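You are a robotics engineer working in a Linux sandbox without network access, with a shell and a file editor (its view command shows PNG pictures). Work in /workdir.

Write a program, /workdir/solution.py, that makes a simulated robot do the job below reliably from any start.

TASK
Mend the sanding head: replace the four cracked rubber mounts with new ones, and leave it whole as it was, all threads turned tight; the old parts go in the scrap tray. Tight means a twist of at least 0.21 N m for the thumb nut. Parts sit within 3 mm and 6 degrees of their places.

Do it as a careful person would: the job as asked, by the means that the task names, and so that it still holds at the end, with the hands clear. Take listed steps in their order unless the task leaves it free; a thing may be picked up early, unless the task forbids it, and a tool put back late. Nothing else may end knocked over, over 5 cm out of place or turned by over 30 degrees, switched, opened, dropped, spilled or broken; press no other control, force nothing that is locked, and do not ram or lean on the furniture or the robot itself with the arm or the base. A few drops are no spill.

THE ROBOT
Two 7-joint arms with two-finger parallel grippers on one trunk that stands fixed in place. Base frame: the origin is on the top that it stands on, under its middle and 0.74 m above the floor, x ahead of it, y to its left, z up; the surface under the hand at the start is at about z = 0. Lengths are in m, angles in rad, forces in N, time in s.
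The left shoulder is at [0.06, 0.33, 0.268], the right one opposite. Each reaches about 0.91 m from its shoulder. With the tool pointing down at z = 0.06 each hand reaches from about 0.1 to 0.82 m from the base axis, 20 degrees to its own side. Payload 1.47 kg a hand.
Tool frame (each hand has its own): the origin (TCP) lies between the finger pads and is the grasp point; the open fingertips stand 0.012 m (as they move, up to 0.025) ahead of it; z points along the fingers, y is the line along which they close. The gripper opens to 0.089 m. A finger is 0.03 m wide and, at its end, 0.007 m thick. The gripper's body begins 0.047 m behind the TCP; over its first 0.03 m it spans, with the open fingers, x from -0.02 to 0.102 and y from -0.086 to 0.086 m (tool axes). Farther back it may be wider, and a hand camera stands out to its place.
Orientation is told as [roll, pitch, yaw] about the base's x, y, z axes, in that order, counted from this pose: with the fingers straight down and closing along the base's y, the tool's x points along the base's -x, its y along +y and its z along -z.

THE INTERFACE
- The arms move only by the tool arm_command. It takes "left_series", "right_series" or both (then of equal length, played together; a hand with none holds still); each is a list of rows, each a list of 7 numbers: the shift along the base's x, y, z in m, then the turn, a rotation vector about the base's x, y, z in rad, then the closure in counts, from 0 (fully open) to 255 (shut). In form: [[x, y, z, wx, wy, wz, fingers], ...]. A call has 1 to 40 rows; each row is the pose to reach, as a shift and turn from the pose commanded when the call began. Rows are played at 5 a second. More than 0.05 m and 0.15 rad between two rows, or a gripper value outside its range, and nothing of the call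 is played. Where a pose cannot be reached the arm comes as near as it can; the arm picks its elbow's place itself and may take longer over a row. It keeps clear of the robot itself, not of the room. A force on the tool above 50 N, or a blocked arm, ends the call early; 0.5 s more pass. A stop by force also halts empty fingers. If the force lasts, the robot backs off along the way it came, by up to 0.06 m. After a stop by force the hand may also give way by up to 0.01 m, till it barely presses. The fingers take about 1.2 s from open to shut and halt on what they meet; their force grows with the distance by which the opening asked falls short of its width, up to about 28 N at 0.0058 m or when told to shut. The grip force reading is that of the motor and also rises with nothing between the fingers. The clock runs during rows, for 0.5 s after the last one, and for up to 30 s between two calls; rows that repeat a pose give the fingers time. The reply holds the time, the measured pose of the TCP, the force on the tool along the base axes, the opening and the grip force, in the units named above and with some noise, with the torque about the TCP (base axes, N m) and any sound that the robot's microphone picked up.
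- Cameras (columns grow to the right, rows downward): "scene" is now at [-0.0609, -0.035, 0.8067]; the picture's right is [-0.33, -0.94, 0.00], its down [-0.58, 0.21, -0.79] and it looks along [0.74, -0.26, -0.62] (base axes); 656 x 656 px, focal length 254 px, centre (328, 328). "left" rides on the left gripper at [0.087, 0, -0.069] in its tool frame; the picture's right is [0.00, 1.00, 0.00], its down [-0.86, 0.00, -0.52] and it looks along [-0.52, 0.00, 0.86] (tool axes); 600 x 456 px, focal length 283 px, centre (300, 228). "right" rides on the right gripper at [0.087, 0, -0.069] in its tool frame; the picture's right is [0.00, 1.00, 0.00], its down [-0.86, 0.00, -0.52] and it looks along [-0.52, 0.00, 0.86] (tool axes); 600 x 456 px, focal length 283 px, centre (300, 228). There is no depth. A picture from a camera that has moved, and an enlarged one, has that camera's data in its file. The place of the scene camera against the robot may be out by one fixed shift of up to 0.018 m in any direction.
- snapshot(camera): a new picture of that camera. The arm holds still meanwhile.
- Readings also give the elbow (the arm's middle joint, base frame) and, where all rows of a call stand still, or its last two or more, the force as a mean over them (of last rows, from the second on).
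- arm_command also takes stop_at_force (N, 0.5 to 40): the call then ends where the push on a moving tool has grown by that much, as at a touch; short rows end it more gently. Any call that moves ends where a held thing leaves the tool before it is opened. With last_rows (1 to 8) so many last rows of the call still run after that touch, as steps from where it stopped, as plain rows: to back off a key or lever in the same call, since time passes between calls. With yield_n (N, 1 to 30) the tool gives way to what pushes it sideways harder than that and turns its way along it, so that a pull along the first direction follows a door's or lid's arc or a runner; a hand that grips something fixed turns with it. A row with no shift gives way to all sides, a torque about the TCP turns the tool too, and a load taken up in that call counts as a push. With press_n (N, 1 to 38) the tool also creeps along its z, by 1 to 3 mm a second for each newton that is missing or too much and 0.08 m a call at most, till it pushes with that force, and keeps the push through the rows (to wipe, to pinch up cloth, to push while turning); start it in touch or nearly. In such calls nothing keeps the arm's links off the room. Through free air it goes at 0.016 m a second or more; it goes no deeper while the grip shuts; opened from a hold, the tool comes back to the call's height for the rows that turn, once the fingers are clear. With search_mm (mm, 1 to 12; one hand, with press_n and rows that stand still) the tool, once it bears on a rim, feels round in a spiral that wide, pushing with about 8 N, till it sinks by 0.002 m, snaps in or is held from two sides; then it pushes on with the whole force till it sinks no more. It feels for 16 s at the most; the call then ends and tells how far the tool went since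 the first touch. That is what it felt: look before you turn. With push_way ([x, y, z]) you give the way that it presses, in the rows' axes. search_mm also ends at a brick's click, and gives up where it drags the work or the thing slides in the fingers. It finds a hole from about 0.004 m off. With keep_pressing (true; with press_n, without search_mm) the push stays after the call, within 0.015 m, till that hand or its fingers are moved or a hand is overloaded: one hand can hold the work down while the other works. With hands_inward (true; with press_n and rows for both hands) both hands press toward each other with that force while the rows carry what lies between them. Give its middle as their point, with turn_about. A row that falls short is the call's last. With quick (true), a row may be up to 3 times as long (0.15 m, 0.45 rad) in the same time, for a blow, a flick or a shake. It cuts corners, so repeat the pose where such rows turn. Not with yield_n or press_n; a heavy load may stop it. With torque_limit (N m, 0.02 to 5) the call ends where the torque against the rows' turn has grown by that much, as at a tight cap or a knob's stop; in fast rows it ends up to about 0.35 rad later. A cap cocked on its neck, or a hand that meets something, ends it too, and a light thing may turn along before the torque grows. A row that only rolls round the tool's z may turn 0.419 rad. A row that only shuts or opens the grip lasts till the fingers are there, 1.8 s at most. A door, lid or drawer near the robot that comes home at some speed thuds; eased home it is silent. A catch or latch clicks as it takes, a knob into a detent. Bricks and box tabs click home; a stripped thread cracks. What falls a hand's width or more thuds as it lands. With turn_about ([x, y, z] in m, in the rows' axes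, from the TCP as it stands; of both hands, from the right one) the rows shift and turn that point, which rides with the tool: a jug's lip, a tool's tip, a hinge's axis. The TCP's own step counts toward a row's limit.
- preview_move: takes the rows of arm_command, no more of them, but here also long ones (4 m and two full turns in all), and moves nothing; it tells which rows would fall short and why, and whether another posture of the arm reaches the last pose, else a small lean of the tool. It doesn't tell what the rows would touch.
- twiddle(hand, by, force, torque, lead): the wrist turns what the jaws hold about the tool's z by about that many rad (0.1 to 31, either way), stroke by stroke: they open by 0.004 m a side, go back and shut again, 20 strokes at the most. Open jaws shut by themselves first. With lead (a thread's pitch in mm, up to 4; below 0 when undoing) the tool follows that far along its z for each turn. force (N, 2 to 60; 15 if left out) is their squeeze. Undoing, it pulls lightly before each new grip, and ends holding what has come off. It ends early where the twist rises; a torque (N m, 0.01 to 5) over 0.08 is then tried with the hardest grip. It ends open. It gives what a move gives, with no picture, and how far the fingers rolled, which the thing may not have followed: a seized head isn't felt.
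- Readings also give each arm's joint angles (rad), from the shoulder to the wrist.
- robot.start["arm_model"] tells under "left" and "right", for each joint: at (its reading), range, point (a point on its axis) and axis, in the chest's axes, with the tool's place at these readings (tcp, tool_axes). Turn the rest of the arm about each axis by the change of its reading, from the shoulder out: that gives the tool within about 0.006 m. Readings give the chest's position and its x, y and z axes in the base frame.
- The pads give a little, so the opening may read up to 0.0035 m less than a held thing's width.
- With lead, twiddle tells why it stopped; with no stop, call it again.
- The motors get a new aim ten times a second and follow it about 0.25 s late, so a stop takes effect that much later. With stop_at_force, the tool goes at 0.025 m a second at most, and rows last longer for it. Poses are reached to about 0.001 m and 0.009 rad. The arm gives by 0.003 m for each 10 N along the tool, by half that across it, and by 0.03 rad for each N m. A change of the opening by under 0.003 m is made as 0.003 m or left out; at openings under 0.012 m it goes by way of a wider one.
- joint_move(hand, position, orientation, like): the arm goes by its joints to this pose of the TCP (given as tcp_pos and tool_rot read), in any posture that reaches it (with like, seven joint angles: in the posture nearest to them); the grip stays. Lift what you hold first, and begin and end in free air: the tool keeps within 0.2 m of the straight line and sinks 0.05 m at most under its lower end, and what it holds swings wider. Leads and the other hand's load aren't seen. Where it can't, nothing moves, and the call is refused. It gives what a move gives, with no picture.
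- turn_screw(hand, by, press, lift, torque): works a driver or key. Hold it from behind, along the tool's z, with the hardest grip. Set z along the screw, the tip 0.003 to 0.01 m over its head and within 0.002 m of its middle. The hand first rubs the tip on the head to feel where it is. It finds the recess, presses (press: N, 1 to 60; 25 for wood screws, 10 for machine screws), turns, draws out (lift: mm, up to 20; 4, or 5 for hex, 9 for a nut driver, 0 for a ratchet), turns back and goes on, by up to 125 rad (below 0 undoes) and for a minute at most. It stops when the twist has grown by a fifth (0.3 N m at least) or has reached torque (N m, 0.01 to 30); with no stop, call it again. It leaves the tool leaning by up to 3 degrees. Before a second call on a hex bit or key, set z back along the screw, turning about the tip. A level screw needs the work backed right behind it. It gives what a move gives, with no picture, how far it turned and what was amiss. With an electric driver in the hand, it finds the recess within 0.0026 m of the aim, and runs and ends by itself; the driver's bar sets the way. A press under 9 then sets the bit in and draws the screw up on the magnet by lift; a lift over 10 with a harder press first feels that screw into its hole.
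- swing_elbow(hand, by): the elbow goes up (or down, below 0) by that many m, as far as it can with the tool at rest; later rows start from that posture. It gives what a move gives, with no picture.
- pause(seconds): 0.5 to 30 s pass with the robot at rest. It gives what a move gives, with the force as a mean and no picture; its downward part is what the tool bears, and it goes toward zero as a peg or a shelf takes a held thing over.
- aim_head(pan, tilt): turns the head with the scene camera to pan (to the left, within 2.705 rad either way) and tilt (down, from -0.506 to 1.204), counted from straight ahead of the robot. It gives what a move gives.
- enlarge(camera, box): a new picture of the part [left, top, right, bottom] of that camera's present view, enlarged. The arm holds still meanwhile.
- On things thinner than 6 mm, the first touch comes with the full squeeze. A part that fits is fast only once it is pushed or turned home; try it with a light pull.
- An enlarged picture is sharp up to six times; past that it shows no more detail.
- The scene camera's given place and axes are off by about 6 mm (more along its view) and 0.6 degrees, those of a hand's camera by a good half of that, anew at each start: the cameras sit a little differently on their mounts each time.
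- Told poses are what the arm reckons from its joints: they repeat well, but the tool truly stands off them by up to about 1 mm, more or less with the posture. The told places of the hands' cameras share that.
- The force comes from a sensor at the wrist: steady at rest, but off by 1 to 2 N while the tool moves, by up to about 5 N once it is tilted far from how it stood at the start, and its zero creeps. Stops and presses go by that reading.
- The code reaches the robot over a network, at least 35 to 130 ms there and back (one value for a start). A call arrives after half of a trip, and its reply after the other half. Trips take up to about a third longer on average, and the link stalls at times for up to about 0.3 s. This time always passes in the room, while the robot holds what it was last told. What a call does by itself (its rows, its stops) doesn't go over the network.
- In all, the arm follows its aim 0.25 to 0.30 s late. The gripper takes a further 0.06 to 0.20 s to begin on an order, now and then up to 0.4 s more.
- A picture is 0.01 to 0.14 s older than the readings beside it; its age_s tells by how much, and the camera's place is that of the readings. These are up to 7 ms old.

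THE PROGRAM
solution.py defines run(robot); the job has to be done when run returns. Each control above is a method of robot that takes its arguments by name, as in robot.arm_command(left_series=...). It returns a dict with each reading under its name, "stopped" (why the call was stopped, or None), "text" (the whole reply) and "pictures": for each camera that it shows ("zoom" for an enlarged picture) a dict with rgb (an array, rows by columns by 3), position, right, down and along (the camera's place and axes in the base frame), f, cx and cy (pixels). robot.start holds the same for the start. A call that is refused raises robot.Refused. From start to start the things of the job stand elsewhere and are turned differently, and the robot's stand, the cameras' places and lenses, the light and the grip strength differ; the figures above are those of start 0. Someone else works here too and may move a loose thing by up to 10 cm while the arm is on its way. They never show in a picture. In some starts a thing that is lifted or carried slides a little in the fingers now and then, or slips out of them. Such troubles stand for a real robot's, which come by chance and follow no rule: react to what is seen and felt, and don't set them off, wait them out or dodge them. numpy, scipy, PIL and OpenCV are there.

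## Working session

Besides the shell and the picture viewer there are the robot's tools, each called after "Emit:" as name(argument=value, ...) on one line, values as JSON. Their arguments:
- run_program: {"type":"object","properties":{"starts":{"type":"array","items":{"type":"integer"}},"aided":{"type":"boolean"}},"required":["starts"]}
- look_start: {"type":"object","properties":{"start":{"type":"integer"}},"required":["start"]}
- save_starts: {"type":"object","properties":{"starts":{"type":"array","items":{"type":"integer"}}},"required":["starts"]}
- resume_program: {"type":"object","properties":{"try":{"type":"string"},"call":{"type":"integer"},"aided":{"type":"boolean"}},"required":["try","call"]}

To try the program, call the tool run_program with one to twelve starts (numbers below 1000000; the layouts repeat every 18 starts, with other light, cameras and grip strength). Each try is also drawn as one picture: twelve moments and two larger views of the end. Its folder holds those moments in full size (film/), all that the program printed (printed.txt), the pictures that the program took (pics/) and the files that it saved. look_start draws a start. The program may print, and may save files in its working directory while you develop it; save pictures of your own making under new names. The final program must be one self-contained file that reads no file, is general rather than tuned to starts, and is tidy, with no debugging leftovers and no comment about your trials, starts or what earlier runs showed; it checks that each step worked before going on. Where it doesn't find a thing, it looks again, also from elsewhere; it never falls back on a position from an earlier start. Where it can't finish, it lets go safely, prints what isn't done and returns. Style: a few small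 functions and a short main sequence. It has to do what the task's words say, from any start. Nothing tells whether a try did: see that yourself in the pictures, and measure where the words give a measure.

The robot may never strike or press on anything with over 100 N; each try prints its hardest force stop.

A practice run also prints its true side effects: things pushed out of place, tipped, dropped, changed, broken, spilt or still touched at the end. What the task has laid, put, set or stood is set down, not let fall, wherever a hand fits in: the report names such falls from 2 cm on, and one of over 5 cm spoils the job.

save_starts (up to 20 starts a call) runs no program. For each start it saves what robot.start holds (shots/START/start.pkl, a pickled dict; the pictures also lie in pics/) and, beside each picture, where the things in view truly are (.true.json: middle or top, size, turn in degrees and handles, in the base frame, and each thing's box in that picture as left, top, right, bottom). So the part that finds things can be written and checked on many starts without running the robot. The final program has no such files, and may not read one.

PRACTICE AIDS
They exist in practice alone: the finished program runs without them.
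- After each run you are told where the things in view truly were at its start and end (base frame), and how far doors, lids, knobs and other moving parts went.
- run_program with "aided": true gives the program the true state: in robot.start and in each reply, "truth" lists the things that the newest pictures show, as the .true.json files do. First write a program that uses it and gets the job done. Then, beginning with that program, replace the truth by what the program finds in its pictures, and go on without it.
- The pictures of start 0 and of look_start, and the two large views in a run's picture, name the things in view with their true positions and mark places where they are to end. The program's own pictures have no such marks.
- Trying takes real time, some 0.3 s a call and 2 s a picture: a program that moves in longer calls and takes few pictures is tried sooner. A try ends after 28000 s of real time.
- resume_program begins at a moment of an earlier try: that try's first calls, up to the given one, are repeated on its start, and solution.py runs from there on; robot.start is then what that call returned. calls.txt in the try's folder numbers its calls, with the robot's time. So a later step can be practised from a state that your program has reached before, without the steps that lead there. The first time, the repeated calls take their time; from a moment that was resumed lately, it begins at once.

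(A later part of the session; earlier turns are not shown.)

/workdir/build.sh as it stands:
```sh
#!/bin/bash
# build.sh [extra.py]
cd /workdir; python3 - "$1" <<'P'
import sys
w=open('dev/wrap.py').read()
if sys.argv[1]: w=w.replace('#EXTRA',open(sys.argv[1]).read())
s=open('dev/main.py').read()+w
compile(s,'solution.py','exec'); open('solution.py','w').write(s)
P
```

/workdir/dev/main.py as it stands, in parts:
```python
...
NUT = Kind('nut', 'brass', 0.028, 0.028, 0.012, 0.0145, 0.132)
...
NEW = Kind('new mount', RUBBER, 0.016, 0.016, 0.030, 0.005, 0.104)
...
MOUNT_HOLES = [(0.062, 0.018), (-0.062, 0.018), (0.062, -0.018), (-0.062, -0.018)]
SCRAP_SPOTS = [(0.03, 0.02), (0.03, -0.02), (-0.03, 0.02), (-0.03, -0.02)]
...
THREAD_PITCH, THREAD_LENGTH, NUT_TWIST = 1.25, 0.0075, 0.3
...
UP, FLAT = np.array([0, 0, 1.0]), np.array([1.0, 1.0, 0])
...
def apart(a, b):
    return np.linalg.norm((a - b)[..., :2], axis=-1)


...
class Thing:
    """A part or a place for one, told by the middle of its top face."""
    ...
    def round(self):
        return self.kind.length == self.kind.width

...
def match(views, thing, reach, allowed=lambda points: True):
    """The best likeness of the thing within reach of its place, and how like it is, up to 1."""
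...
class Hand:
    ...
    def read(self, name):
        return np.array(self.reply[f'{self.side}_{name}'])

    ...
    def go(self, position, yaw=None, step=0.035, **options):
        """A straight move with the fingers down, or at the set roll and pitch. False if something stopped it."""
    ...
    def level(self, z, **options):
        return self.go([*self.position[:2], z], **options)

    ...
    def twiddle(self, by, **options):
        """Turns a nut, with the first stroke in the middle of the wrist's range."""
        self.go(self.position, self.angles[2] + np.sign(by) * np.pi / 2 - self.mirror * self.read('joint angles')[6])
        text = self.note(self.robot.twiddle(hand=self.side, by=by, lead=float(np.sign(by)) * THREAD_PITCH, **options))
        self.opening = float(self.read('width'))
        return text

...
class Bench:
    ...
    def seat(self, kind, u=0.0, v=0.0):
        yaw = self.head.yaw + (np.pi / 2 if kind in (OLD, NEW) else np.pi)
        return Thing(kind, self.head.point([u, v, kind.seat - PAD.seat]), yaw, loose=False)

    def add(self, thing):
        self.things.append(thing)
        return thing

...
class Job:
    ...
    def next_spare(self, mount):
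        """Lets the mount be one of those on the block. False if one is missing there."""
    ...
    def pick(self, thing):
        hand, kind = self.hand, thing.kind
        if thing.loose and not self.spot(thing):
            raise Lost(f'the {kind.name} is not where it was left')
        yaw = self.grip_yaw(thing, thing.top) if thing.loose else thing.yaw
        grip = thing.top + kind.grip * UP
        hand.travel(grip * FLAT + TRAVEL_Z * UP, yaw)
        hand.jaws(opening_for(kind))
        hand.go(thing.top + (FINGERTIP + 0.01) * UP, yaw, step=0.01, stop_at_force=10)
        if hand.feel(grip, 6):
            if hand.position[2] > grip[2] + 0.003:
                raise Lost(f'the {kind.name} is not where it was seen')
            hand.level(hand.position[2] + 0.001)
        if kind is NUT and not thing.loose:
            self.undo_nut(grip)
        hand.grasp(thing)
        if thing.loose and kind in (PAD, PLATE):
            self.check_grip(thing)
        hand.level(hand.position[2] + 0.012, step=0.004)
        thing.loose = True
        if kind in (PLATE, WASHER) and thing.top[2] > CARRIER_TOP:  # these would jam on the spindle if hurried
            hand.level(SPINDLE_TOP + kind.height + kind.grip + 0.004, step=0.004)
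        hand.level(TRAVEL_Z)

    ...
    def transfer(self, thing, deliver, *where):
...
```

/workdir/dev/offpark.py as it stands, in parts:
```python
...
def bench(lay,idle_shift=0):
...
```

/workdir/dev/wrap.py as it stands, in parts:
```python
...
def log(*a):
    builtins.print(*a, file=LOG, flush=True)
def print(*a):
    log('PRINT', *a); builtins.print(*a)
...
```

View /tmp/m2.png

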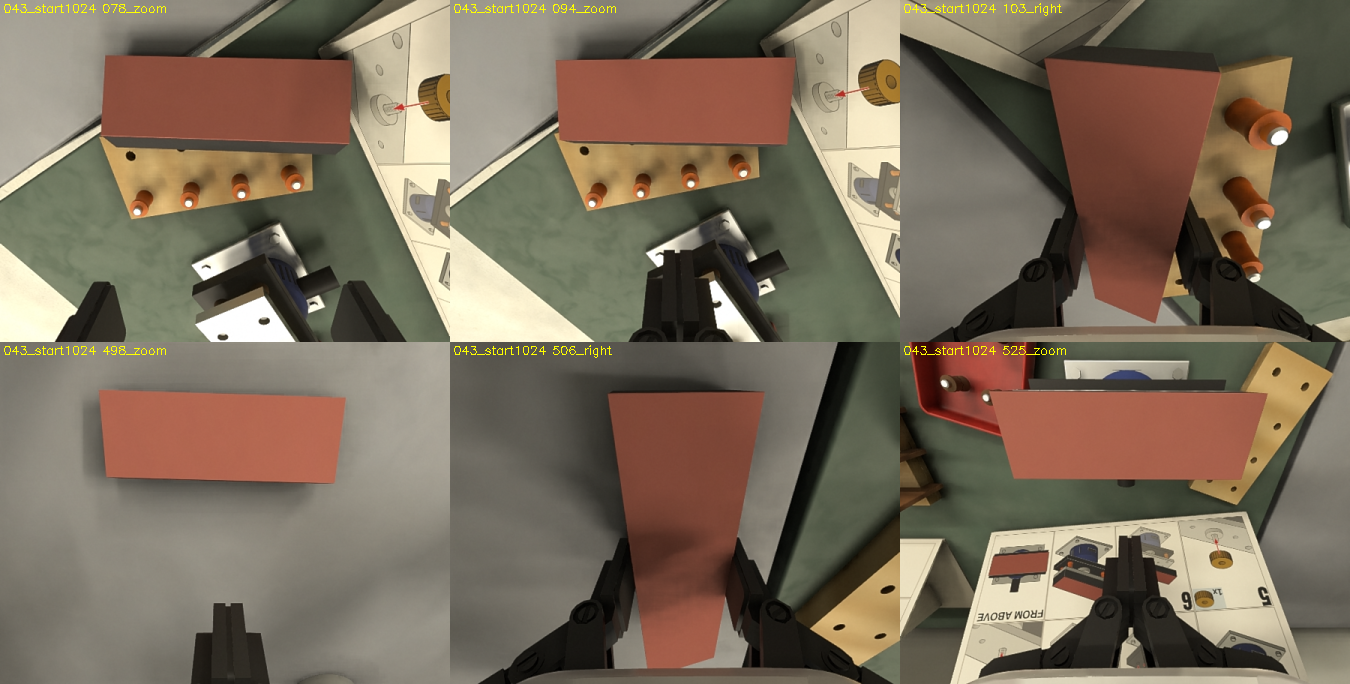

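```bash
cd /workdir; cat dev/x_drop.py; cat dev/sc_pad.py; cat ev.py; cat ev2.sh; cat f.sh
```

```text
# practice only: opens the fingers in mid-carry to stage a fallen part for the recovery code
import random
DROP = dict(rows=None)
_play = Hand.play
def _dropping_play(s, rows, trust=0.3, **options):
    moving = np.abs(np.asarray(rows)).max() > 1e-6
    if DROP['rows'] is None or not s.held or not moving or options or s.held.kind.name not in DROP['kinds']:
        return _play(s, rows, trust, **options)
    if DROP['rows'] >= len(rows) and not (len(rows) and rows[-1][2] < -0.02):
        DROP['rows'] -= len(rows)
        return _play(s, rows, trust, **options)
    k, DROP['rows'] = min(DROP['rows'], len(rows) - 1), None
    if DROP.get('roll'):
        s.position = s.read('tcp_pos'); s.angles = np.r_[s.read('tool_rot')[:2], s.angles[2]]
        s.level(HIGH_Z); axis = turned([1, 0, 0], s.angles[2]) * DROP['roll']
        _play(s, [[0, 0, 0, *(axis * i / 10)] for i in range(1, 11)], 1)
        log('DROP rolled', s.held.kind.name)
        s.opening = WIDE_OPEN
        return _play(s, np.zeros((1, 6)), 1)
    log('DROP', s.held.kind.name, 'row', k, 'of', len(rows))
    s.opening = s.held.kind.width + 0.008
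    series = [[*map(float, row), 255.0 if i < k else 255 * (1 - s.opening / WIDE_OPEN)] for i, row in enumerate(rows)]
    series += series[-1:] * 3 if len(rows) - k < 4 else []
    reply = s.robot.arm_command(**{s.side + '_series': series})
    reply['text'] += '\nleft the tool'
    return s.note(reply, trust)
Hand.play = _dropping_play
def arm(kinds, lo=3, hi=22, roll=0):
    DROP.update(kinds=kinds, rows=random.randint(lo, hi), roll=roll)
_tr = Job.transfer
def _transfer(s, thing, deliver, *where):
    plan = DROP['plan'](thing)
    if plan: arm([thing.kind.name], **plan)
    _tr(s, thing, deliver, *where)
    if plan: log('DELIVERED', thing.kind.name, 'undropped' * (DROP['rows'] is not None))
    DROP['rows'] = None
Job.transfer = _transfer
def _nothing(s): pass
#SCENARIO
DROP['plan'] = lambda thing: dict(lo=2, hi=20)
def take_apart(s):
    random.seed(float(s.bench.head.top[0]))
    for _ in range(3):
        s.transfer(s.parts[PAD], s.set_down, s.bench.parking_place(s.hand, PAD, s.parts[PAD]))
        s.transfer(s.parts[PAD], s.insert, s.bench.seat(PAD))
Job.take_apart = take_apart
Job.scrap_old_mounts = Job.fit_new_mounts = Job.put_together = _nothing
"""ev.py runprefix [-v]: unusual events per run"""
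import sys,re,glob,numpy as np
verbose='-v' in sys.argv
for d in sorted((d for a in sys.argv[1].split(',') for d in glob.glob(f'runs/{a}*')),key=lambda d:(d[5:8],int(d.split('start')[1]))):
    out=[]; n='0'; searches=0; errs=[]; homes=[]; step=''; t=''
    for l in open(d+'/log.txt'):
        l=l.rstrip()
        if l.startswith('      T'): continue
        m=re.match(r'  (\d+) ',l)
        if m:
            n=m.group(1); searches+='search_mm' in l
            mm=re.search(r't=(\S+)',l); t=mm.group(1) if mm else t
            m=re.search(r'\[["\'].*\]$',l)
            if not m: continue
            msgs=[x[:110] for x in eval(m.group(0)) if not re.search('changed by as much|fingers rolled|strokes|heard: (pop|snap)$|went since|it sank|come off its|torque asked for|elbow|approached as far as the arm can: row 1$',x)]
            if msgs: out.append(f"{n} [{step}] "+re.search(r'w=\S+',l).group(0)+' '+'; '.join(msgs))
            continue
        w=l.split() or ['']
        if w[0] in ('pick','insert','set_down'): step=l; continue
        if w[0] in('spot','head'):
            m=re.search(r'err \[([^\]]*)\]',l); e=np.linalg.norm(np.array(m.group(1).split(),float)) if m else 0; errs.append(e)
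            m=re.search(r'moved (\S+)',l); sc=re.search(r'score (\S+)',l); sh=re.search(r'share (\S+)',l)
            if e<2.5 and (not m or float(m.group(1))<(32 if int(n)<55 else 9 if 'new' in l else 4)) and (not sc or float(sc.group(1))>0.55) and float(sh.group(1))>0.55 and not verbose: continue
        elif w[0]=='grip':
            if float(w[3])>.6 and not verbose: continue
        elif w[0]=='release':
            if abs(float(w[-1]))<(2.2 if w[1]!='nut' else 4.5) and not verbose: continue
        elif w[0]=='home':
            homes.append(float(w[-1]))
            if abs(homes[-1])<1.6 and not verbose: continue
        elif w[0] in('spares','park') and not verbose: continue
        elif w[0]=='END': out.insert(0,l+f' t={t} searches {searches} homes {len(homes)} err mean %.1f'%np.mean(errs or [0])); continue
        out.append(f'{n} '+l[:150])
    print('==',d[5:],*out[:1]); 
    for o in out[1:int(sys.argv[2]) if len(sys.argv)>2 and sys.argv[2].isdigit() else 12]: print('   ',o)
python3 ev.py $1 400 | grep -v "^    [0-9]* \(spot\|FOUND\|SEARCH\|LAY\)\|not in the fingers in \(set_down\|insert\)\|heard: thud\|release" | sed -E 's/ err \[[^]]*\] yaw [-0-9.]+//; s/ moved [0-9.]+//; s/RAISE (Lost|Unfinished) the/!/; s/\(the readings.*//' | cut -c5-110 | awk -v m=${2:-30} '/^[0-9]*_start|_start/{n=0} {n++; if(n<m) print}'
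f () 
{ 
    awk -v a=$2 -v b=$3 '{ if ($1 ~ /^[0-9]+$/) n=$1; if (n>=a && n<=b) print }' runs/$1/log.txt | sed -E 's/t=[0-9.]+ //; s/ +/ /g' | cut -c1-${4:-210}
}
```

```bash
cd /workdir; python3 - <<'E'
import glob,re,numpy as np
KEY={'nut':'thumb nut','pad':'sanding p','plate':'pad plate','washer':'washer','new mount':'new rubbe','old mount':'cracked r'}
names=set()
for f in sorted(glob.glob('/workdir/runs/0[1-3]*/log.txt')):
    t=open(f).read()
    if 'DROP' in t or '      T ' not in t: continue
    kind=None; base=None
    for l in t.split('\n'):
        if l.startswith('pick '): kind=l[5:]; base=None; held=False
        elif l.startswith(('release','RAISE','SEARCH')): kind=None
        m=re.match(r'  (\d+) \S+ t=\S+ p=\[([^\]]*)\] r=\[([^\]]*)\].*w=(\S+)',l)
        if m: n=m.group(1); p=np.array(m.group(2).split(),float); r=np.array(m.group(3).split(),float); w=float(m.group(4)); opt='press' in l or 'stop_at' in l or 'twiddle' in l
        if l.startswith(('insert','set_down')): held=True
        if kind in KEY and l.startswith('      T') and p[2]>0.16 and not opt:
            for nm,c,y,tl in re.findall(r'([a-z][a-z ]*) \[([^\]]*)\] y(\S+) t(\d+)',l):
                if KEY[kind][:6] not in nm and not (kind=='nut' and 'nut' in nm): continue
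                d=np.array(c.split(','),float)-p
                if np.linalg.norm(d)>0.045: continue
                cs,sn=np.cos(r[2]),np.sin(r[2]); d=np.array([cs*d[0]+sn*d[1],-sn*d[0]+cs*d[1],d[2]])*1e3
                nom={'pad':-15,'nut':-20.5,'washer':-23.3,'plate':-17.5,'old mount':-21,'new mount':-17}[kind]
                if held and (np.hypot(d[0],d[1])>2.6 or abs(d[2]-nom)>3 or int(tl)>5) and base is None:
                    base=1; print(f[14:-8],n,kind,d.round(1),'dz',round(d[2]-nom,1),'tilt',tl,'w',w)
E
```

```text
017_start19 127 old mount [  0.2  -0.4 -17.2] dz 3.8 tilt 0 w 0.0151
017_start19 143 old mount [  0.2   0.1 -17.3] dz 3.7 tilt 1 w 0.0151
017_start19 162 old mount [ -0.1  -0.6 -16.7] dz 4.3 tilt 0 w 0.0151
017_start20 127 old mount [ -0.1   0.8 -17.2] dz 3.8 tilt 0 w 0.0152
017_start20 162 old mount [  0.2   0.1 -16.7] dz 4.3 tilt 0 w 0.0152
017_start24 129 old mount [  0.    0.4 -17. ] dz 4.0 tilt 0 w 0.0154
017_start24 145 old mount [ -0.2   0.1 -16.2] dz 4.8 tilt 0 w 0.0154
017_start24 164 old mount [ -1.1   0.5 -16.3] dz 4.7 tilt 1 w 0.0154
017_start25 123 old mount [  0.   -0.  -17.4] dz 3.6 tilt 0 w 0.0152
017_start25 156 old mount [ -0.1   0.4 -16.8] dz 4.2 tilt 0 w 0.0152
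017_start28 128 old mount [ -0.1   0.6 -16.6] dz 4.4 tilt 0 w 0.0152
017_start28 161 old mount [ -0.5   0.5 -16.7] dz 4.3 tilt 0 w 0.0152
017_start35 112 old mount [ -0.6  -0.4 -17.1] dz 3.9 tilt 0 w 0.0153
017_start35 130 old mount [ -0.6  -0.  -16.4] dz 4.6 tilt 0 w 0.0153
017_start35 147 old mount [  0.1   0.5 -16. ] dz 5.0 tilt 0 w 0.0153
017_start35 164 old mount [  0.3  -0.  -16.8] dz 4.2 tilt 1 w 0.0153
018_start18 132 old mount [  1.7  -0.5 -16.2] dz 4.8 tilt 1 w 0.0152
018_start18 347 pad [  1.1  -0.9 -21.9] dz -6.9 tilt 0 w 0.0492
018_start20 115 old mount [ -0.7  -0.2 -16.5] dz 4.5 tilt 0 w 0.0152
018_start20 132 old mount [  0.4  -0.6 -16.6] dz 4.4 tilt 0 w 0.0152
018_start20 148 old mount [  0.6  -0.2 -16.8] dz 4.2 tilt 0 w 0.0152
018_start20 169 old mount [  0.5   0.2 -16.7] dz 4.3 tilt 0 w 0.0152
018_start22 111 old mount [  0.4  -0.6 -17.2] dz 3.8 tilt 0 w 0.0152
018_start22 129 old mount [  0.7  -0.5 -17.1] dz 3.9 tilt 0 w 0.0152
018_start32 115 old mount [  0.3   0.6 -17.2] dz 3.8 tilt 0 w 0.0151
018_start32 134 old mount [ -0.4  -0.2 -17.9] dz 3.1 tilt 0 w 0.0151
018_start32 150 old mount [  1.1  -0.  -17.1] dz 3.9 tilt 1 w 0.0151
018_start32 168 old mount [ -0.6  -0.4 -17.1] dz 3.9 tilt 0 w 0.0151
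018_start36 112 old mount [ -0.3  -0.4 -16.4] dz 4.6 tilt 1 w 0.0151
018_start36 129 old mount [ -1.4   0.5 -17.2] dz 3.8 tilt 0 w 0.0151
018_start36 145 old mount [ -0.7   0.1 -17. ] dz 4.0 tilt 0 w 0.0151
018_start36 162 old mount [ -1.3  -0.6 -16.5] dz 4.5 tilt 0 w 0.0151
018_start37 129 old mount [ -0.1   0.3 -16.4] dz 4.6 tilt 0 w 0.0151
018_start37 145 old mount [  0.8   0.1 -17.4] dz 3.6 tilt 1 w 0.0151
018_start37 164 old mount [  0.6  -0.4 -16.6] dz 4.4 tilt 0 w 0.0151
020_start27 165 old mount [  0.8   0.1 -16.3] dz 4.7 tilt 1 w 0.0153
020_start27 201 old mount [  0.1  -0.2 -16.5] dz 4.5 tilt 0 w 0.0153
020_start29 110 old mount [  0.4   0.6 -16. ] dz 5.0 tilt 0 w 0.0152
020_start29 126 old mount [ -0.2  -1.  -16.6] dz 4.4 tilt 0 w 0.0152
020_start29 158 old mount [ -0.3  -0.7 -17.8] dz 3.2 tilt 1 w 0.0152
020_start31 110 old mount [ -0.3   1.  -17.1] dz 3.9 tilt 0 w 0.0152
020_start31 126 old mount [  0.4   0.3 -16.7] dz 4.3 tilt 1 w 0.0152
020_start31 143 old mount [  0.5   0.4 -16.6] dz 4.4 tilt 0 w 0.0152
020_start31 160 old mount [ -0.4   0.2 -17. ] dz 4.0 tilt 1 w 0.0152
020_start34 126 old mount [  0.8  -0.4 -17.1] dz 3.9 tilt 0 w 0.0152
020_start38 141 old mount [  0.5   0.7 -17.3] dz 3.7 tilt 0 w 0.0152
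020_start38 160 old mount [ -1.    0.6 -17.1] dz 3.9 tilt 0 w 0.0152
020_start38 178 old mount [ -0.8  -0.  -17.3] dz 3.7 tilt 0 w 0.0152
020_start38 197 old mount [ -0.8   0.4 -17. ] dz 4.0 tilt 0 w 0.0152
020_start44 125 old mount [ -0.2   0.8 -16.2] dz 4.8 tilt 0 w 0.0151
020_start53 107 old mount [  0.6   0.1 -16.6] dz 4.4 tilt 1 w 0.0152
020_start53 124 old mount [  0.3   0.1 -17. ] dz 4.0 tilt 0 w 0.0152
020_start53 141 old mount [ -0.7  -0.5 -16.8] dz 4.2 tilt 0 w 0.0152
020_start53 157 old mount [ -0.3   0.  -17.1] dz 3.9 tilt 1 w 0.0152
021_start21 226 old mount [ -0.4  -0.6 -17.9] dz 3.1 tilt 1 w 0.0152
021_start21 245 old mount [  0.6  -0.1 -17.1] dz 3.9 tilt 0 w 0.0152
021_start21 263 old mount [ -0.6  -0.2 -16.8] dz 4.2 tilt 1 w 0.0152
021_start21 284 old mount [ -0.1   0.2 -16.5] dz 4.5 tilt 0 w 0.0152
021_start21 504 pad [ -0.7   0.3 -16.4] dz -1.4 tilt 12 w 0.0528
021_start30 172 old mount [ -0.5   0.3 -16.5] dz 4.5 tilt 0 w 0.0152
021_start30 191 old mount [ -0.3   0.5 -17. ] dz 4.0 tilt 0 w 0.0152
021_start30 210 old mount [  1.5  -0.3 -15.9] dz 5.1 tilt 0 w 0.0152
021_start31 161 old mount [ -0.2  -0.2 -16.6] dz 4.4 tilt 1 w 0.0152
021_start31 178 old mount [  0.5  -0.4 -17. ] dz 4.0 tilt 0 w 0.0152
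021_start31 196 old mount [  0.5   0.4 -16.5] dz 4.5 tilt 0 w 0.0152
021_start31 214 old mount [  0.1   0.9 -17. ] dz 4.0 tilt 0 w 0.0152
021_start33 177 old mount [  0.1   0.3 -17.6] dz 3.4 tilt 0 w 0.0151
021_start33 218 old mount [  0.1  -0.4 -17.6] dz 3.4 tilt 0 w 0.0151
021_start34 137 old mount [ -0.4   0.  -16.7] dz 4.3 tilt 0 w 0.0152
021_start38 153 old mount [ -0.    0.2 -17.2] dz 3.8 tilt 0 w 0.0152
021_start38 173 old mount [ -0.3  -0.  -16.7] dz 4.3 tilt 0 w 0.0152
021_start38 192 old mount [  0.1  -0.3 -17.2] dz 3.8 tilt 1 w 0.0152
021_start38 212 old mount [ -0.1   0.7 -17.4] dz 3.6 tilt 0 w 0.0152
021_start43 173 old mount [ -0.3   1.  -17. ] dz 4.0 tilt 0 w 0.0152
021_start43 192 old mount [  0.    1.7 -17.3] dz 3.7 tilt 0 w 0.0152
021_start43 212 old mount [ -0.6   0.7 -17. ] dz 4.0 tilt 0 w 0.0152
021_start44 139 old mount [ -0.    0.4 -16.6] dz 4.4 tilt 0 w 0.0151
025_start55 231 old mount [  0.2   0.5 -16.8] dz 4.2 tilt 1 w 0.0154
025_start56 154 old mount [  0.2  -1.1 -16.8] dz 4.2 tilt 0 w 0.0152
025_start56 249 old mount [  0.5  -0.3 -16.9] dz 4.1 tilt 0 w 0.0152
025_start56 270 old mount [  0.1   0.7 -17.1] dz 3.9 tilt 0 w 0.0152
025_start56 294 old mount [  0.1  -0.8 -16.7] dz 4.3 tilt 0 w 0.0152
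025_start57 214 old mount [  0.6   0.1 -16.6] dz 4.4 tilt 0 w 0.0152
025_start57 236 old mount [  0.5  -0.8 -16.6] dz 4.4 tilt 1 w 0.0152
025_start57 261 old mount [  0.5  -0.4 -16.1] dz 4.9 tilt 0 w 0.0152
025_start58 144 old mount [  0.4   0.  -17.7] dz 3.3 tilt 1 w 0.0154
025_start58 164 old mount [ -0.2  -0.4 -17.3] dz 3.7 tilt 0 w 0.0154
025_start58 184 old mount [ -0.    0.1 -17.2] dz 3.8 tilt 1 w 0.0154
025_start58 204 old mount [ -0.8   0.5 -17.1] dz 3.9 tilt 1 w 0.0154
025_start59 122 old mount [  0.2   0.2 -16.9] dz 4.1 tilt 0 w 0.0152
025_start59 142 old mount [  0.2  -0.4 -16.9] dz 4.1 tilt 1 w 0.0152
025_start59 162 old mount [ -0.    0.6 -16.8] dz 4.2 tilt 0 w 0.0152
025_start59 182 old mount [ -0.7  -0.1 -16.8] dz 4.2 tilt 1 w 0.0152
025_start60 157 old mount [  1.3  -1.5 -16.8] dz 4.2 tilt 1 w 0.0151
025_start60 178 old mount [  0.1  -1.6 -17.1] dz 3.9 tilt 0 w 0.0151
025_start60 198 old mount [  2.1   0.3 -16.3] dz 4.7 tilt 0 w 0.0151
025_start60 223 old mount [  0.9  -1.  -17.4] dz 3.6 tilt 0 w 0.0151
025_start62 208 old mount [  0.6   0.5 -16.8] dz 4.2 tilt 0 w 0.0151
036_start68 67 pad [  0.2  -0.1 -19.1] dz -4.1 tilt 0 w 0.0579
```

```bash
cd /workdir; python3 - <<'E'
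s=open('dev/main.py').read()
old="        if kind is NUT and not thing.loose:\n"
assert s.count(old)==1
s=s.replace(old,"        if kind is NUT and apart(thing.top, self.bench.head.top) < 0.005:\n")
open('dev/main.py','w').write(s)
E
cat > dev/x_slide.py <<'E'
# practice only: stages off-nominal grips and a half-threaded nut
import random
ST = dict(on=False, half=0)
_grasp = Hand.grasp
def _off_grasp(s, thing, askew=False):
    if ST['on'] and thing.loose and not askew:
        dz = {'pad': -0.006, 'nut': 0.005, 'plate': 0.005, 'new mount': 0.006}.get(thing.kind.name, 0)
        log('STAGED grip', thing.kind.name, dz); s.level(s.position[2] + dz, step=0.003)
    return _grasp(s, thing, askew)
Hand.grasp = _off_grasp
_tight = Job.tighten_nut
def _half(s, home):
    if ST['half']:
        s.hand.held = None
        for _ in range(ST['half']):
            s.hand.twiddle(3, torque=NUT_TWIST); s.hand.go(home + 0.002 * UP, step=0.003, stop_at_force=6)
        log('STAGED half-threaded'); ST['half'] = 0
    else: _tight(s, home)
Job.tighten_nut = _half
def scrap_old_mounts(s):
    random.seed(float(s.bench.head.top[0])); ST.update(on=True, half=random.choice([2, 4, 6]))
    s.transfer(s.old_mounts[0], s.scrap, SCRAP_SPOTS[0])
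def fit_new_mounts(s):
    mount = s.bench.add(Thing(NEW, s.block.top)); mount.lost = not s.next_spare(mount)
    s.transfer(mount, s.insert, s.bench.seat(NEW, *MOUNT_HOLES[0]))
Job.scrap_old_mounts, Job.fit_new_mounts = scrap_old_mounts, fit_new_mounts
E
./build.sh dev/x_slide.py
```

```text
(no output)
```

Emit:
run_program(starts=[0,1,2,8], aided=true)

```text
start 0: the program ran to its end; ended at 953 s after 487 calls; force stops 0; side effects: none; picture: runs/046_start0/film.png
truly, at the start (base frame, m): new rubber mount middle [0.39, -0.343, 0.028], turned -35.0 degrees; new rubber mount middle [0.416, -0.307, 0.028], turned -35.0 degrees; new rubber mount middle [0.442, -0.27, 0.028], turned -35.0 degrees; new rubber mount middle [0.469, -0.233, 0.028], turned -35.0 degrees; pad plate middle [0.506, -0.414, 0.109], turned -45.0 degrees; sanding pad middle [0.506, -0.414, 0.124], turned -45.0 degrees; cracked rubber mount middle [0.449, -0.383, 0.092], turned -45.0 degrees; cracked rubber mount middle [0.474, -0.357, 0.092], turned -45.0 degrees; cracked rubber mount middle [0.537, -0.47, 0.092], turned -45.0 degrees; scrap tray top [0.667, -0.493, 0.004], turned 127.0 degrees; spares block middle [0.413, -0.277, 0.008], turned -35.0 degrees; leaflet middle [0.743, -0.223, 0.133], turned -38.0 degrees; scrap tray middle [0.667, -0.493, 0.015], turned 127.0 degrees
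truly, at the end (base frame, m): new rubber mount middle [0.39, -0.343, 0.028], turned -35.0 degrees; new rubber mount middle [0.416, -0.307, 0.028], turned -35.0 degrees; new rubber mount middle [0.562, -0.445, 0.092], turned -53.0 degrees; new rubber mount middle [0.469, -0.233, 0.028], turned -35.0 degrees; pad plate middle [0.506, -0.414, 0.109], turned -46.0 degrees; thick washer middle [0.225, -0.108, 0.003], turned 41.0 degrees; thumb nut middle [0.332, -0.17, 0.006], turned -33.0 degrees; sanding pad middle [0.363, -0.477, 0.017], turned -45.0 degrees; cracked rubber mount middle [0.449, -0.382, 0.092], turned -44.0 degrees; cracked rubber mount middle [0.474, -0.357, 0.092], turned -46.0 degrees; cracked rubber mount middle [0.536, -0.471, 0.092], turned -45.0 degrees; cracked rubber mount middle [0.679, -0.46, 0.022], turned 45.0 degrees; scrap tray top [0.667, -0.493, 0.004], turned 127.0 degrees; spares block middle [0.413, -0.277, 0.008], turned -35.0 degrees; scrap tray middle [0.667, -0.493, 0.015], turned 127.0 degrees; leaflet middle [0.743, -0.223, 0.133], turned -38.0 degrees
Stopped: the washer is not in the fingers. Not done: put together, check and withdraw

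start 1: the program ran to its end; ended at 1602 s after 577 calls; force stops 0; side effects: none; picture: runs/046_start1/film.png
truly, at the start (base frame, m): new rubber mount middle [0.467, 0.289, 0.028], turned 52.0 degrees; new rubber mount middle [0.432, 0.317, 0.028], turned 52.0 degrees; new rubber mount middle [0.396, 0.345, 0.028], turned 52.0 degrees; new rubber mount middle [0.361, 0.372, 0.028], turned 52.0 degrees; pad plate middle [0.484, 0.435, 0.109], turned 45.0 degrees; sanding pad middle [0.484, 0.435, 0.124], turned 45.0 degrees; cracked rubber mount middle [0.453, 0.378, 0.092], turned 45.0 degrees; cracked rubber mount middle [0.428, 0.404, 0.092], turned 45.0 degrees; cracked rubber mount middle [0.515, 0.492, 0.092], turned 45.0 degrees; scrap tray top [0.656, 0.525, 0.004], turned 38.0 degrees; leaflet middle [0.371, 0.578, 0.133], turned 46.0 degrees; leaflet middle [-0.006, 0.459, 0.811], turned 45.0 degrees
truly, at the end (base frame, m): new rubber mount middle [0.467, 0.289, 0.028], turned 52.0 degrees; new rubber mount middle [0.396, 0.345, 0.028], turned 52.0 degrees; pad plate middle [0.484, 0.435, 0.109], turned 44.0 degrees; thick washer middle [0.485, 0.435, 0.117], turned 45.0 degrees; thumb nut middle [0.484, 0.435, 0.133], turned -1.0 degrees; sanding pad middle [0.357, 0.145, 0.017], turned -45.0 degrees; cracked rubber mount middle [0.453, 0.378, 0.092], turned 42.0 degrees; cracked rubber mount middle [0.428, 0.404, 0.092], turned 47.0 degrees; cracked rubber mount middle [0.689, 0.515, 0.022], turned -30.0 degrees; scrap tray top [0.656, 0.525, 0.004], turned 38.0 degrees; leaflet middle [0.371, 0.578, 0.133], turned 46.0 degrees; spares block middle [0.401, 0.315, 0.008], turned 52.0 degrees; scrap tray middle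 [0.656, 0.525, 0.015], turned 38.0 degrees; walnut panel middle [0.718, 0.661, 0.047], turned 45.0 degrees; walnut panel middle [0.682, 0.697, 0.047], turned 45.0 degrees; walnut panel middle [0.753, 0.626, 0.047], turned 45.0 degrees
Stopped: the nut is not in the fingers. Not done: put together, check and withdraw

start 2: the program ran to its end; ended at 1566 s after 615 calls; force stops 0; side effects: none; picture: runs/046_start2/film.png
truly, at the start (base frame, m): new rubber mount middle [0.54, 0.275, 0.028], turned 61.0 degrees; new rubber mount middle [0.501, 0.297, 0.028], turned 61.0 degrees; new rubber mount middle [0.462, 0.319, 0.028], turned 61.0 degrees; new rubber mount middle [0.422, 0.341, 0.028], turned 61.0 degrees; pad plate middle [0.484, 0.435, 0.109], turned 45.0 degrees; sanding pad middle [0.484, 0.435, 0.124], turned 45.0 degrees; cracked rubber mount middle [0.453, 0.378, 0.092], turned 45.0 degrees; cracked rubber mount middle [0.428, 0.404, 0.092], turned 45.0 degrees; scrap tray top [0.588, 0.559, 0.004], turned -82.0 degrees; leaflet middle [-0.006, 0.459, 0.811], turned 45.0 degrees
truly, at the end (base frame, m): new rubber mount middle [0.54, 0.275, 0.028], turned 61.0 degrees; new rubber mount middle [0.462, 0.319, 0.028], turned 61.0 degrees; new rubber mount middle [0.422, 0.341, 0.028], turned 61.0 degrees; pad plate middle [0.485, 0.434, 0.109], turned 45.0 degrees; sanding pad middle [0.485, 0.434, 0.124], turned 45.0 degrees; cracked rubber mount middle [0.453, 0.378, 0.092], turned 43.0 degrees; cracked rubber mount middle [0.541, 0.466, 0.092], turned 48.0 degrees; cracked rubber mount middle [0.561, 0.534, 0.022], turned 165.0 degrees; scrap tray top [0.588, 0.56, 0.004], turned -82.0 degrees; scrap tray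 middle [0.588, 0.56, 0.015], turned -82.0 degrees; walnut panel middle [0.753, 0.626, 0.047], turned 45.0 degrees; walnut panel middle [0.718, 0.661, 0.047], turned 45.0 degrees; cross bar middle [0.805, 0.588, 0.015], turned 45.0 degrees; cross bar middle [0.841, 0.552, 0.015], turned 45.0 degrees; walnut panel middle [0.682, 0.697, 0.047], turned 45.0 degrees; spares block middle [0.472, 0.291, 0.008], turned 61.0 degrees

start 8: the program ran to its end; ended at 1172 s after 466 calls; force stops 0; side effects: none; picture: runs/046_start8/film.png
truly, at the start (base frame, m): new rubber mount middle [0.378, -0.437, 0.028], turned -36.0 degrees; new rubber mount middle [0.404, -0.401, 0.028], turned -36.0 degrees; new rubber mount middle [0.431, -0.364, 0.028], turned -36.0 degrees; new rubber mount middle [0.457, -0.328, 0.028], turned -36.0 degrees; pad plate middle [0.541, -0.449, 0.109], turned -45.0 degrees; sanding pad middle [0.541, -0.449, 0.124], turned -45.0 degrees; cracked rubber mount middle [0.484, -0.418, 0.092], turned -45.0 degrees; cracked rubber mount middle [0.572, -0.506, 0.092], turned -45.0 degrees; scrap tray top [0.46, -0.563, 0.004], turned -124.0 degrees; spares block middle [0.401, -0.371, 0.008], turned -36.0 degrees; scrap tray middle [0.46, -0.563, 0.015], turned -124.0 degrees; leaflet middle [0.699, -0.292, 0.133], turned -48.0 degrees
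truly, at the end (base frame, m): new rubber mount middle [0.597, -0.481, 0.092], turned 94.0 degrees; new rubber mount middle [0.456, -0.349, 0.024], turned -12.0 degrees; pad plate middle [0.541, -0.449, 0.109], turned -45.0 degrees; thick washer middle [0.541, -0.45, 0.117], turned -44.0 degrees; thumb nut middle [0.541, -0.449, 0.133], turned -73.0 degrees; sanding pad middle [0.347, -0.205, 0.017], turned 45.0 degrees; cracked rubber mount middle [0.485, -0.417, 0.092], turned -44.0 degrees; cracked rubber mount middle [0.51, -0.392, 0.092], turned -41.0 degrees; cracked rubber mount middle [0.572, -0.506, 0.092], turned -45.0 degrees; cracked rubber mount middle [0.495, -0.563, 0.022], turned -30.0 degrees; scrap tray top [0.46, -0.563, 0.004], turned -124.0 degrees; leaflet middle [0.699, -0.292, 0.133], turned -48.0 degrees; scrap tray middle [0.46, -0.563, 0.015], turned -124.0 degrees; spares block middle [0.401, -0.371, 0.008], turned -36.0 degrees; walnut panel middle [0.767, -0.682, 0.047], turned -45.0 degrees; walnut panel middle [0.803, -0.647, 0.047], turned -45.0 degrees
Stopped: the nut is not in the fingers. Not done: put together, check and withdraw
```

```bash
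cd /workdir; python3 ev.py 046 70 | cut -c1-170
```

```text
== 046_start0 END calls 487 real 740 t=953.4 searches 6 homes 2 err mean 117.1
    110 [pick plate] w=0.0424 stopped in row 4 (right hand): the held thing left the tool; the commanded pose is now the measured one
    110 RAISE Lost the plate is not in the fingers in pick
    121 [set_down plate] w=0.0181 heard: thud; stopped in row 6 (right hand): the held thing left the tool; the commanded pose is now the measured one
    121 RAISE Lost the plate is not in the fingers in set_down
    122 SEARCH plate
    142 FOUND plate [ 0.5095 -0.6005  0.01  ] err [-0.5 -1.5] yaw -0.0 tilt 0
    202 STAGED grip new mount 0.006
    213 release new mount dz 4.4
    229 STAGED grip plate 0.005
    242 release plate dz 4.8
    257 STAGED grip washer 0
    259 RAISE Lost the washer is not in the fingers in pick
    260 SEARCH washer
    287 NOSPOT washer score 0.58 share 0.21 err [ 218. -307.] yaw 0.0 tilt 0 moved 15.4
    296 NOSPOT washer score 0.60 share 0.12 err [ 218.  -306.8] yaw 0.0 tilt 0 moved 13.3
    299 spot washer score 0.55 share 0.33 err [ 353.9 -319.2] yaw 0.0 tilt 0 moved 3.8
    299 FOUND washer [ 0.5789 -0.4272  0.006 ] err [ 353.9 -319.2] yaw 0.0 tilt 0
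    306 SEARCH washer
    333 spot washer score 0.59 share 0.33 err [ 207.6 -296.7] yaw 0.0 tilt 0 moved 1.0
    333 FOUND washer [ 0.4326 -0.4047  0.006 ] err [ 207.6 -296.7] yaw 0.0 tilt 0
    339 SEARCH washer
    365 NOSPOT washer score 0.60 share 0.17 err [ 217.5 -306.3] yaw 0.0 tilt 0 moved 14.6
    371 spot washer score 0.63 share 0.21 err [ 220.5 -318.2] yaw 0.0 tilt 0 moved 39.7
    371 FOUND washer [ 0.4455 -0.4262  0.12  ] err [ 220.5 -318.2] yaw 0.0 tilt 0
    386 NOSPOT washer score 0.45 share 0.15 err [ 212.8 -300. ] yaw 0.0 tilt 0 moved 19.7
    386 GRAB washer [ 0.4455 -0.4262  0.0765]
    393 RAISE Lost the washer is not in the fingers in grab
    394 SEARCH washer
    421 NOSPOT washer score 0.60 share 0.27 err [ 218.3 -306.7] yaw 0.0 tilt 0 moved 15.4
    424 spot washer score 0.56 share 0.35 err [ 208.8 -296.3] yaw 0.0 tilt 0 moved 11.0
    424 FOUND washer [ 0.4338 -0.4043  0.006 ] err [ 208.8 -296.3] yaw 0.0 tilt 0
    430 SEARCH washer
    456 NOSPOT washer score 0.57 share 0.17 err [ 218.5 -307.5] yaw 0.0 tilt 0 moved 16.1
    462 spot washer score 0.60 share 0.25 err [ 217.6 -320.1] yaw 0.0 tilt 0 moved 37.4
    462 FOUND washer [ 0.4426 -0.4281  0.12  ] err [ 217.6 -320.1] yaw 0.0 tilt 0
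    475 NOSPOT washer score 0.55 share 0.10 err [ 208.6 -298.3] yaw 0.0 tilt 0 moved 23.7
    475 GRAB washer [ 0.4426 -0.4281  0.0423]
    484 RAISE Lost the washer is not in the fingers in grab
    485 RAISE Unfinished the washer is not in the fingers in transfer
    485 PRINT Stopped: the washer is not in the fingers. Not done: put together, check and withdraw
== 046_start1 END calls 577 real 1191 t=1601.7 searches 9 homes 3 err mean 0.7
    183 STAGED grip new mount 0.006
    196 release new mount dz 5.8
    211 STAGED grip plate 0.005
    225 release plate dz 5.8
    241 STAGED grip washer 0
    267 STAGED grip nut 0.005
    291 STAGED half-threaded
    302 NOTHOME nut dz 4.6
    302 RAISE Lost the nut does not sit in its place in insert
    303 SEARCH nut
    329 FOUND nut [0.4844 0.4341 0.132 ] err [ 0.4 -0.9] yaw 0.0 tilt 0
    355 STAGED grip nut 0.005
    357 RAISE Lost the nut is not in the fingers in pick
    358 SEARCH nut
    387 FOUND nut [0.4843 0.4338 0.132 ] err [ 0.3 -1.2] yaw 0.0 tilt 0
    422 STAGED grip nut 0.005
    424 RAISE Lost the nut is not in the fingers in pick
    425 SEARCH nut
    457 FOUND nut [0.4843 0.4337 0.132 ] err [ 0.3 -1.3] yaw 0.0 tilt 0
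    475 STAGED grip nut 0.005
    477 RAISE Lost the nut is not in the fingers in pick
    478 SEARCH nut
    505 FOUND nut [0.4844 0.4337 0.132 ] err [ 0.4 -1.3] yaw 0.0 tilt 0
    523 STAGED grip nut 0.005
    525 RAISE Lost the nut is not in the fingers in pick
    526 SEARCH nut
    554 FOUND nut [0.4844 0.434  0.132 ] err [ 0.4 -1. ] yaw 0.0 tilt 0
    572 STAGED grip nut 0.005
    574 RAISE Lost the nut is not in the fingers in pick
    575 RAISE Unfinished the nut is not in the fingers in transfer
    575 PRINT Stopped: the nut is not in the fingers. Not done: put together, check and withdraw
== 046_start2 END calls 615 real 1179 t=1566.0 searches 9 homes 5 err mean 0.6
    181 STAGED grip new mount 0.006
    194 release new mount dz 6.7
    212 STAGED grip plate 0.005
    226 release plate dz 4.7
    243 STAGED grip washer 0
    268 STAGED grip nut 0.005
    292 STAGED half-threaded
    303 NOTHOME nut dz 4.6
    303 RAISE Lost the nut does not sit in its place in insert
    304 SEARCH nut
    331 FOUND nut [0.4843 0.4341 0.132 ] err [ 0.3 -0.9] yaw 0.0 tilt 0
    349 STAGED grip nut 0.005
    351 RAISE Lost the nut is not in the fingers in pick
    352 SEARCH nut
    381 FOUND nut [0.484  0.4342 0.132 ] err [ 0.  -0.8] yaw 0.0 tilt 0
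    399 STAGED grip nut 0.005
    401 RAISE Lost the nut is not in the fingers in pick
    402 SEARCH nut
    430 FOUND nut [0.4839 0.4341 0.132 ] err [-0.1 -0.9] yaw 0.0 tilt 0
    457 STAGED grip nut 0.005
    459 RAISE Lost the nut is not in the fingers in pick
    460 SEARCH nut
    490 FOUND nut [0.4839 0.434  0.132 ] err [-0.1 -1. ] yaw -0.0 tilt 0
    511 STAGED grip nut 0.005
    579 STAGED grip pad -0.006
    592 release pad dz -4.5
== 046_start8 END calls 466 real 930 t=1171.9 searches 8 homes 3 err mean 0.8
    145 STAGED grip new mount 0.006
    157 release new mount dz 5.4
    172 STAGED grip plate 0.005
    185 release plate dz 8.1
    200 STAGED grip washer 0
    223 STAGED grip nut 0.005
    228 [insert nut] w=0.0 heard: thud; stopped in row 11 (right hand): the held thing left the tool; the commanded pose is now the measured one
    228 RAISE Lost the nut is not in the fingers in insert
    229 SEARCH nut
    249 spot nut score 0.68 share 0.40 err [-1.5  1.3] yaw 0.0 tilt 33 moved 9.0
    249 FOUND nut [ 0.4395 -0.3307  0.012 ] err [-1.5  1.3] yaw 0.0 tilt 33
    266 STAGED grip nut 0.005
    268 RAISE Lost the nut is not in the fingers in pick
    269 SEARCH nut
    289 spot nut score 0.66 share 0.50 err [-1.3  0.9] yaw 0.0 tilt 0 moved 3.6
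    289 FOUND nut [ 0.4367 -0.3261  0.012 ] err [-1.3  0.9] yaw 0.0 tilt 0
    307 STAGED grip nut 0.005
    331 STAGED half-threaded
    338 NOTHOME nut dz 4.4
    338 RAISE Lost the nut does not sit in its place in insert
    339 SEARCH nut
    359 FOUND nut [ 0.5402 -0.4484  0.132 ] err [-0.8  0.6] yaw -0.0 tilt 0
    377 STAGED grip nut 0.005
    379 RAISE Lost the nut is not in the fingers in pick
    380 SEARCH nut
    401 FOUND nut [ 0.5401 -0.4481  0.132 ] err [-0.9  0.9] yaw -0.0 tilt 0
    419 STAGED grip nut 0.005
    421 RAISE Lost the nut is not in the fingers in pick
    422 SEARCH nut
    443 FOUND nut [ 0.5401 -0.4481  0.132 ] err [-0.9  0.9] yaw 0.0 tilt 0
    461 STAGED grip nut 0.005
    463 RAISE Lost the nut is not in the fingers in pick
    464 RAISE Unfinished the nut is not in the fingers in transfer
    464 PRINT Stopped: the nut is not in the fingers. Not done: put together, check and withdraw
```

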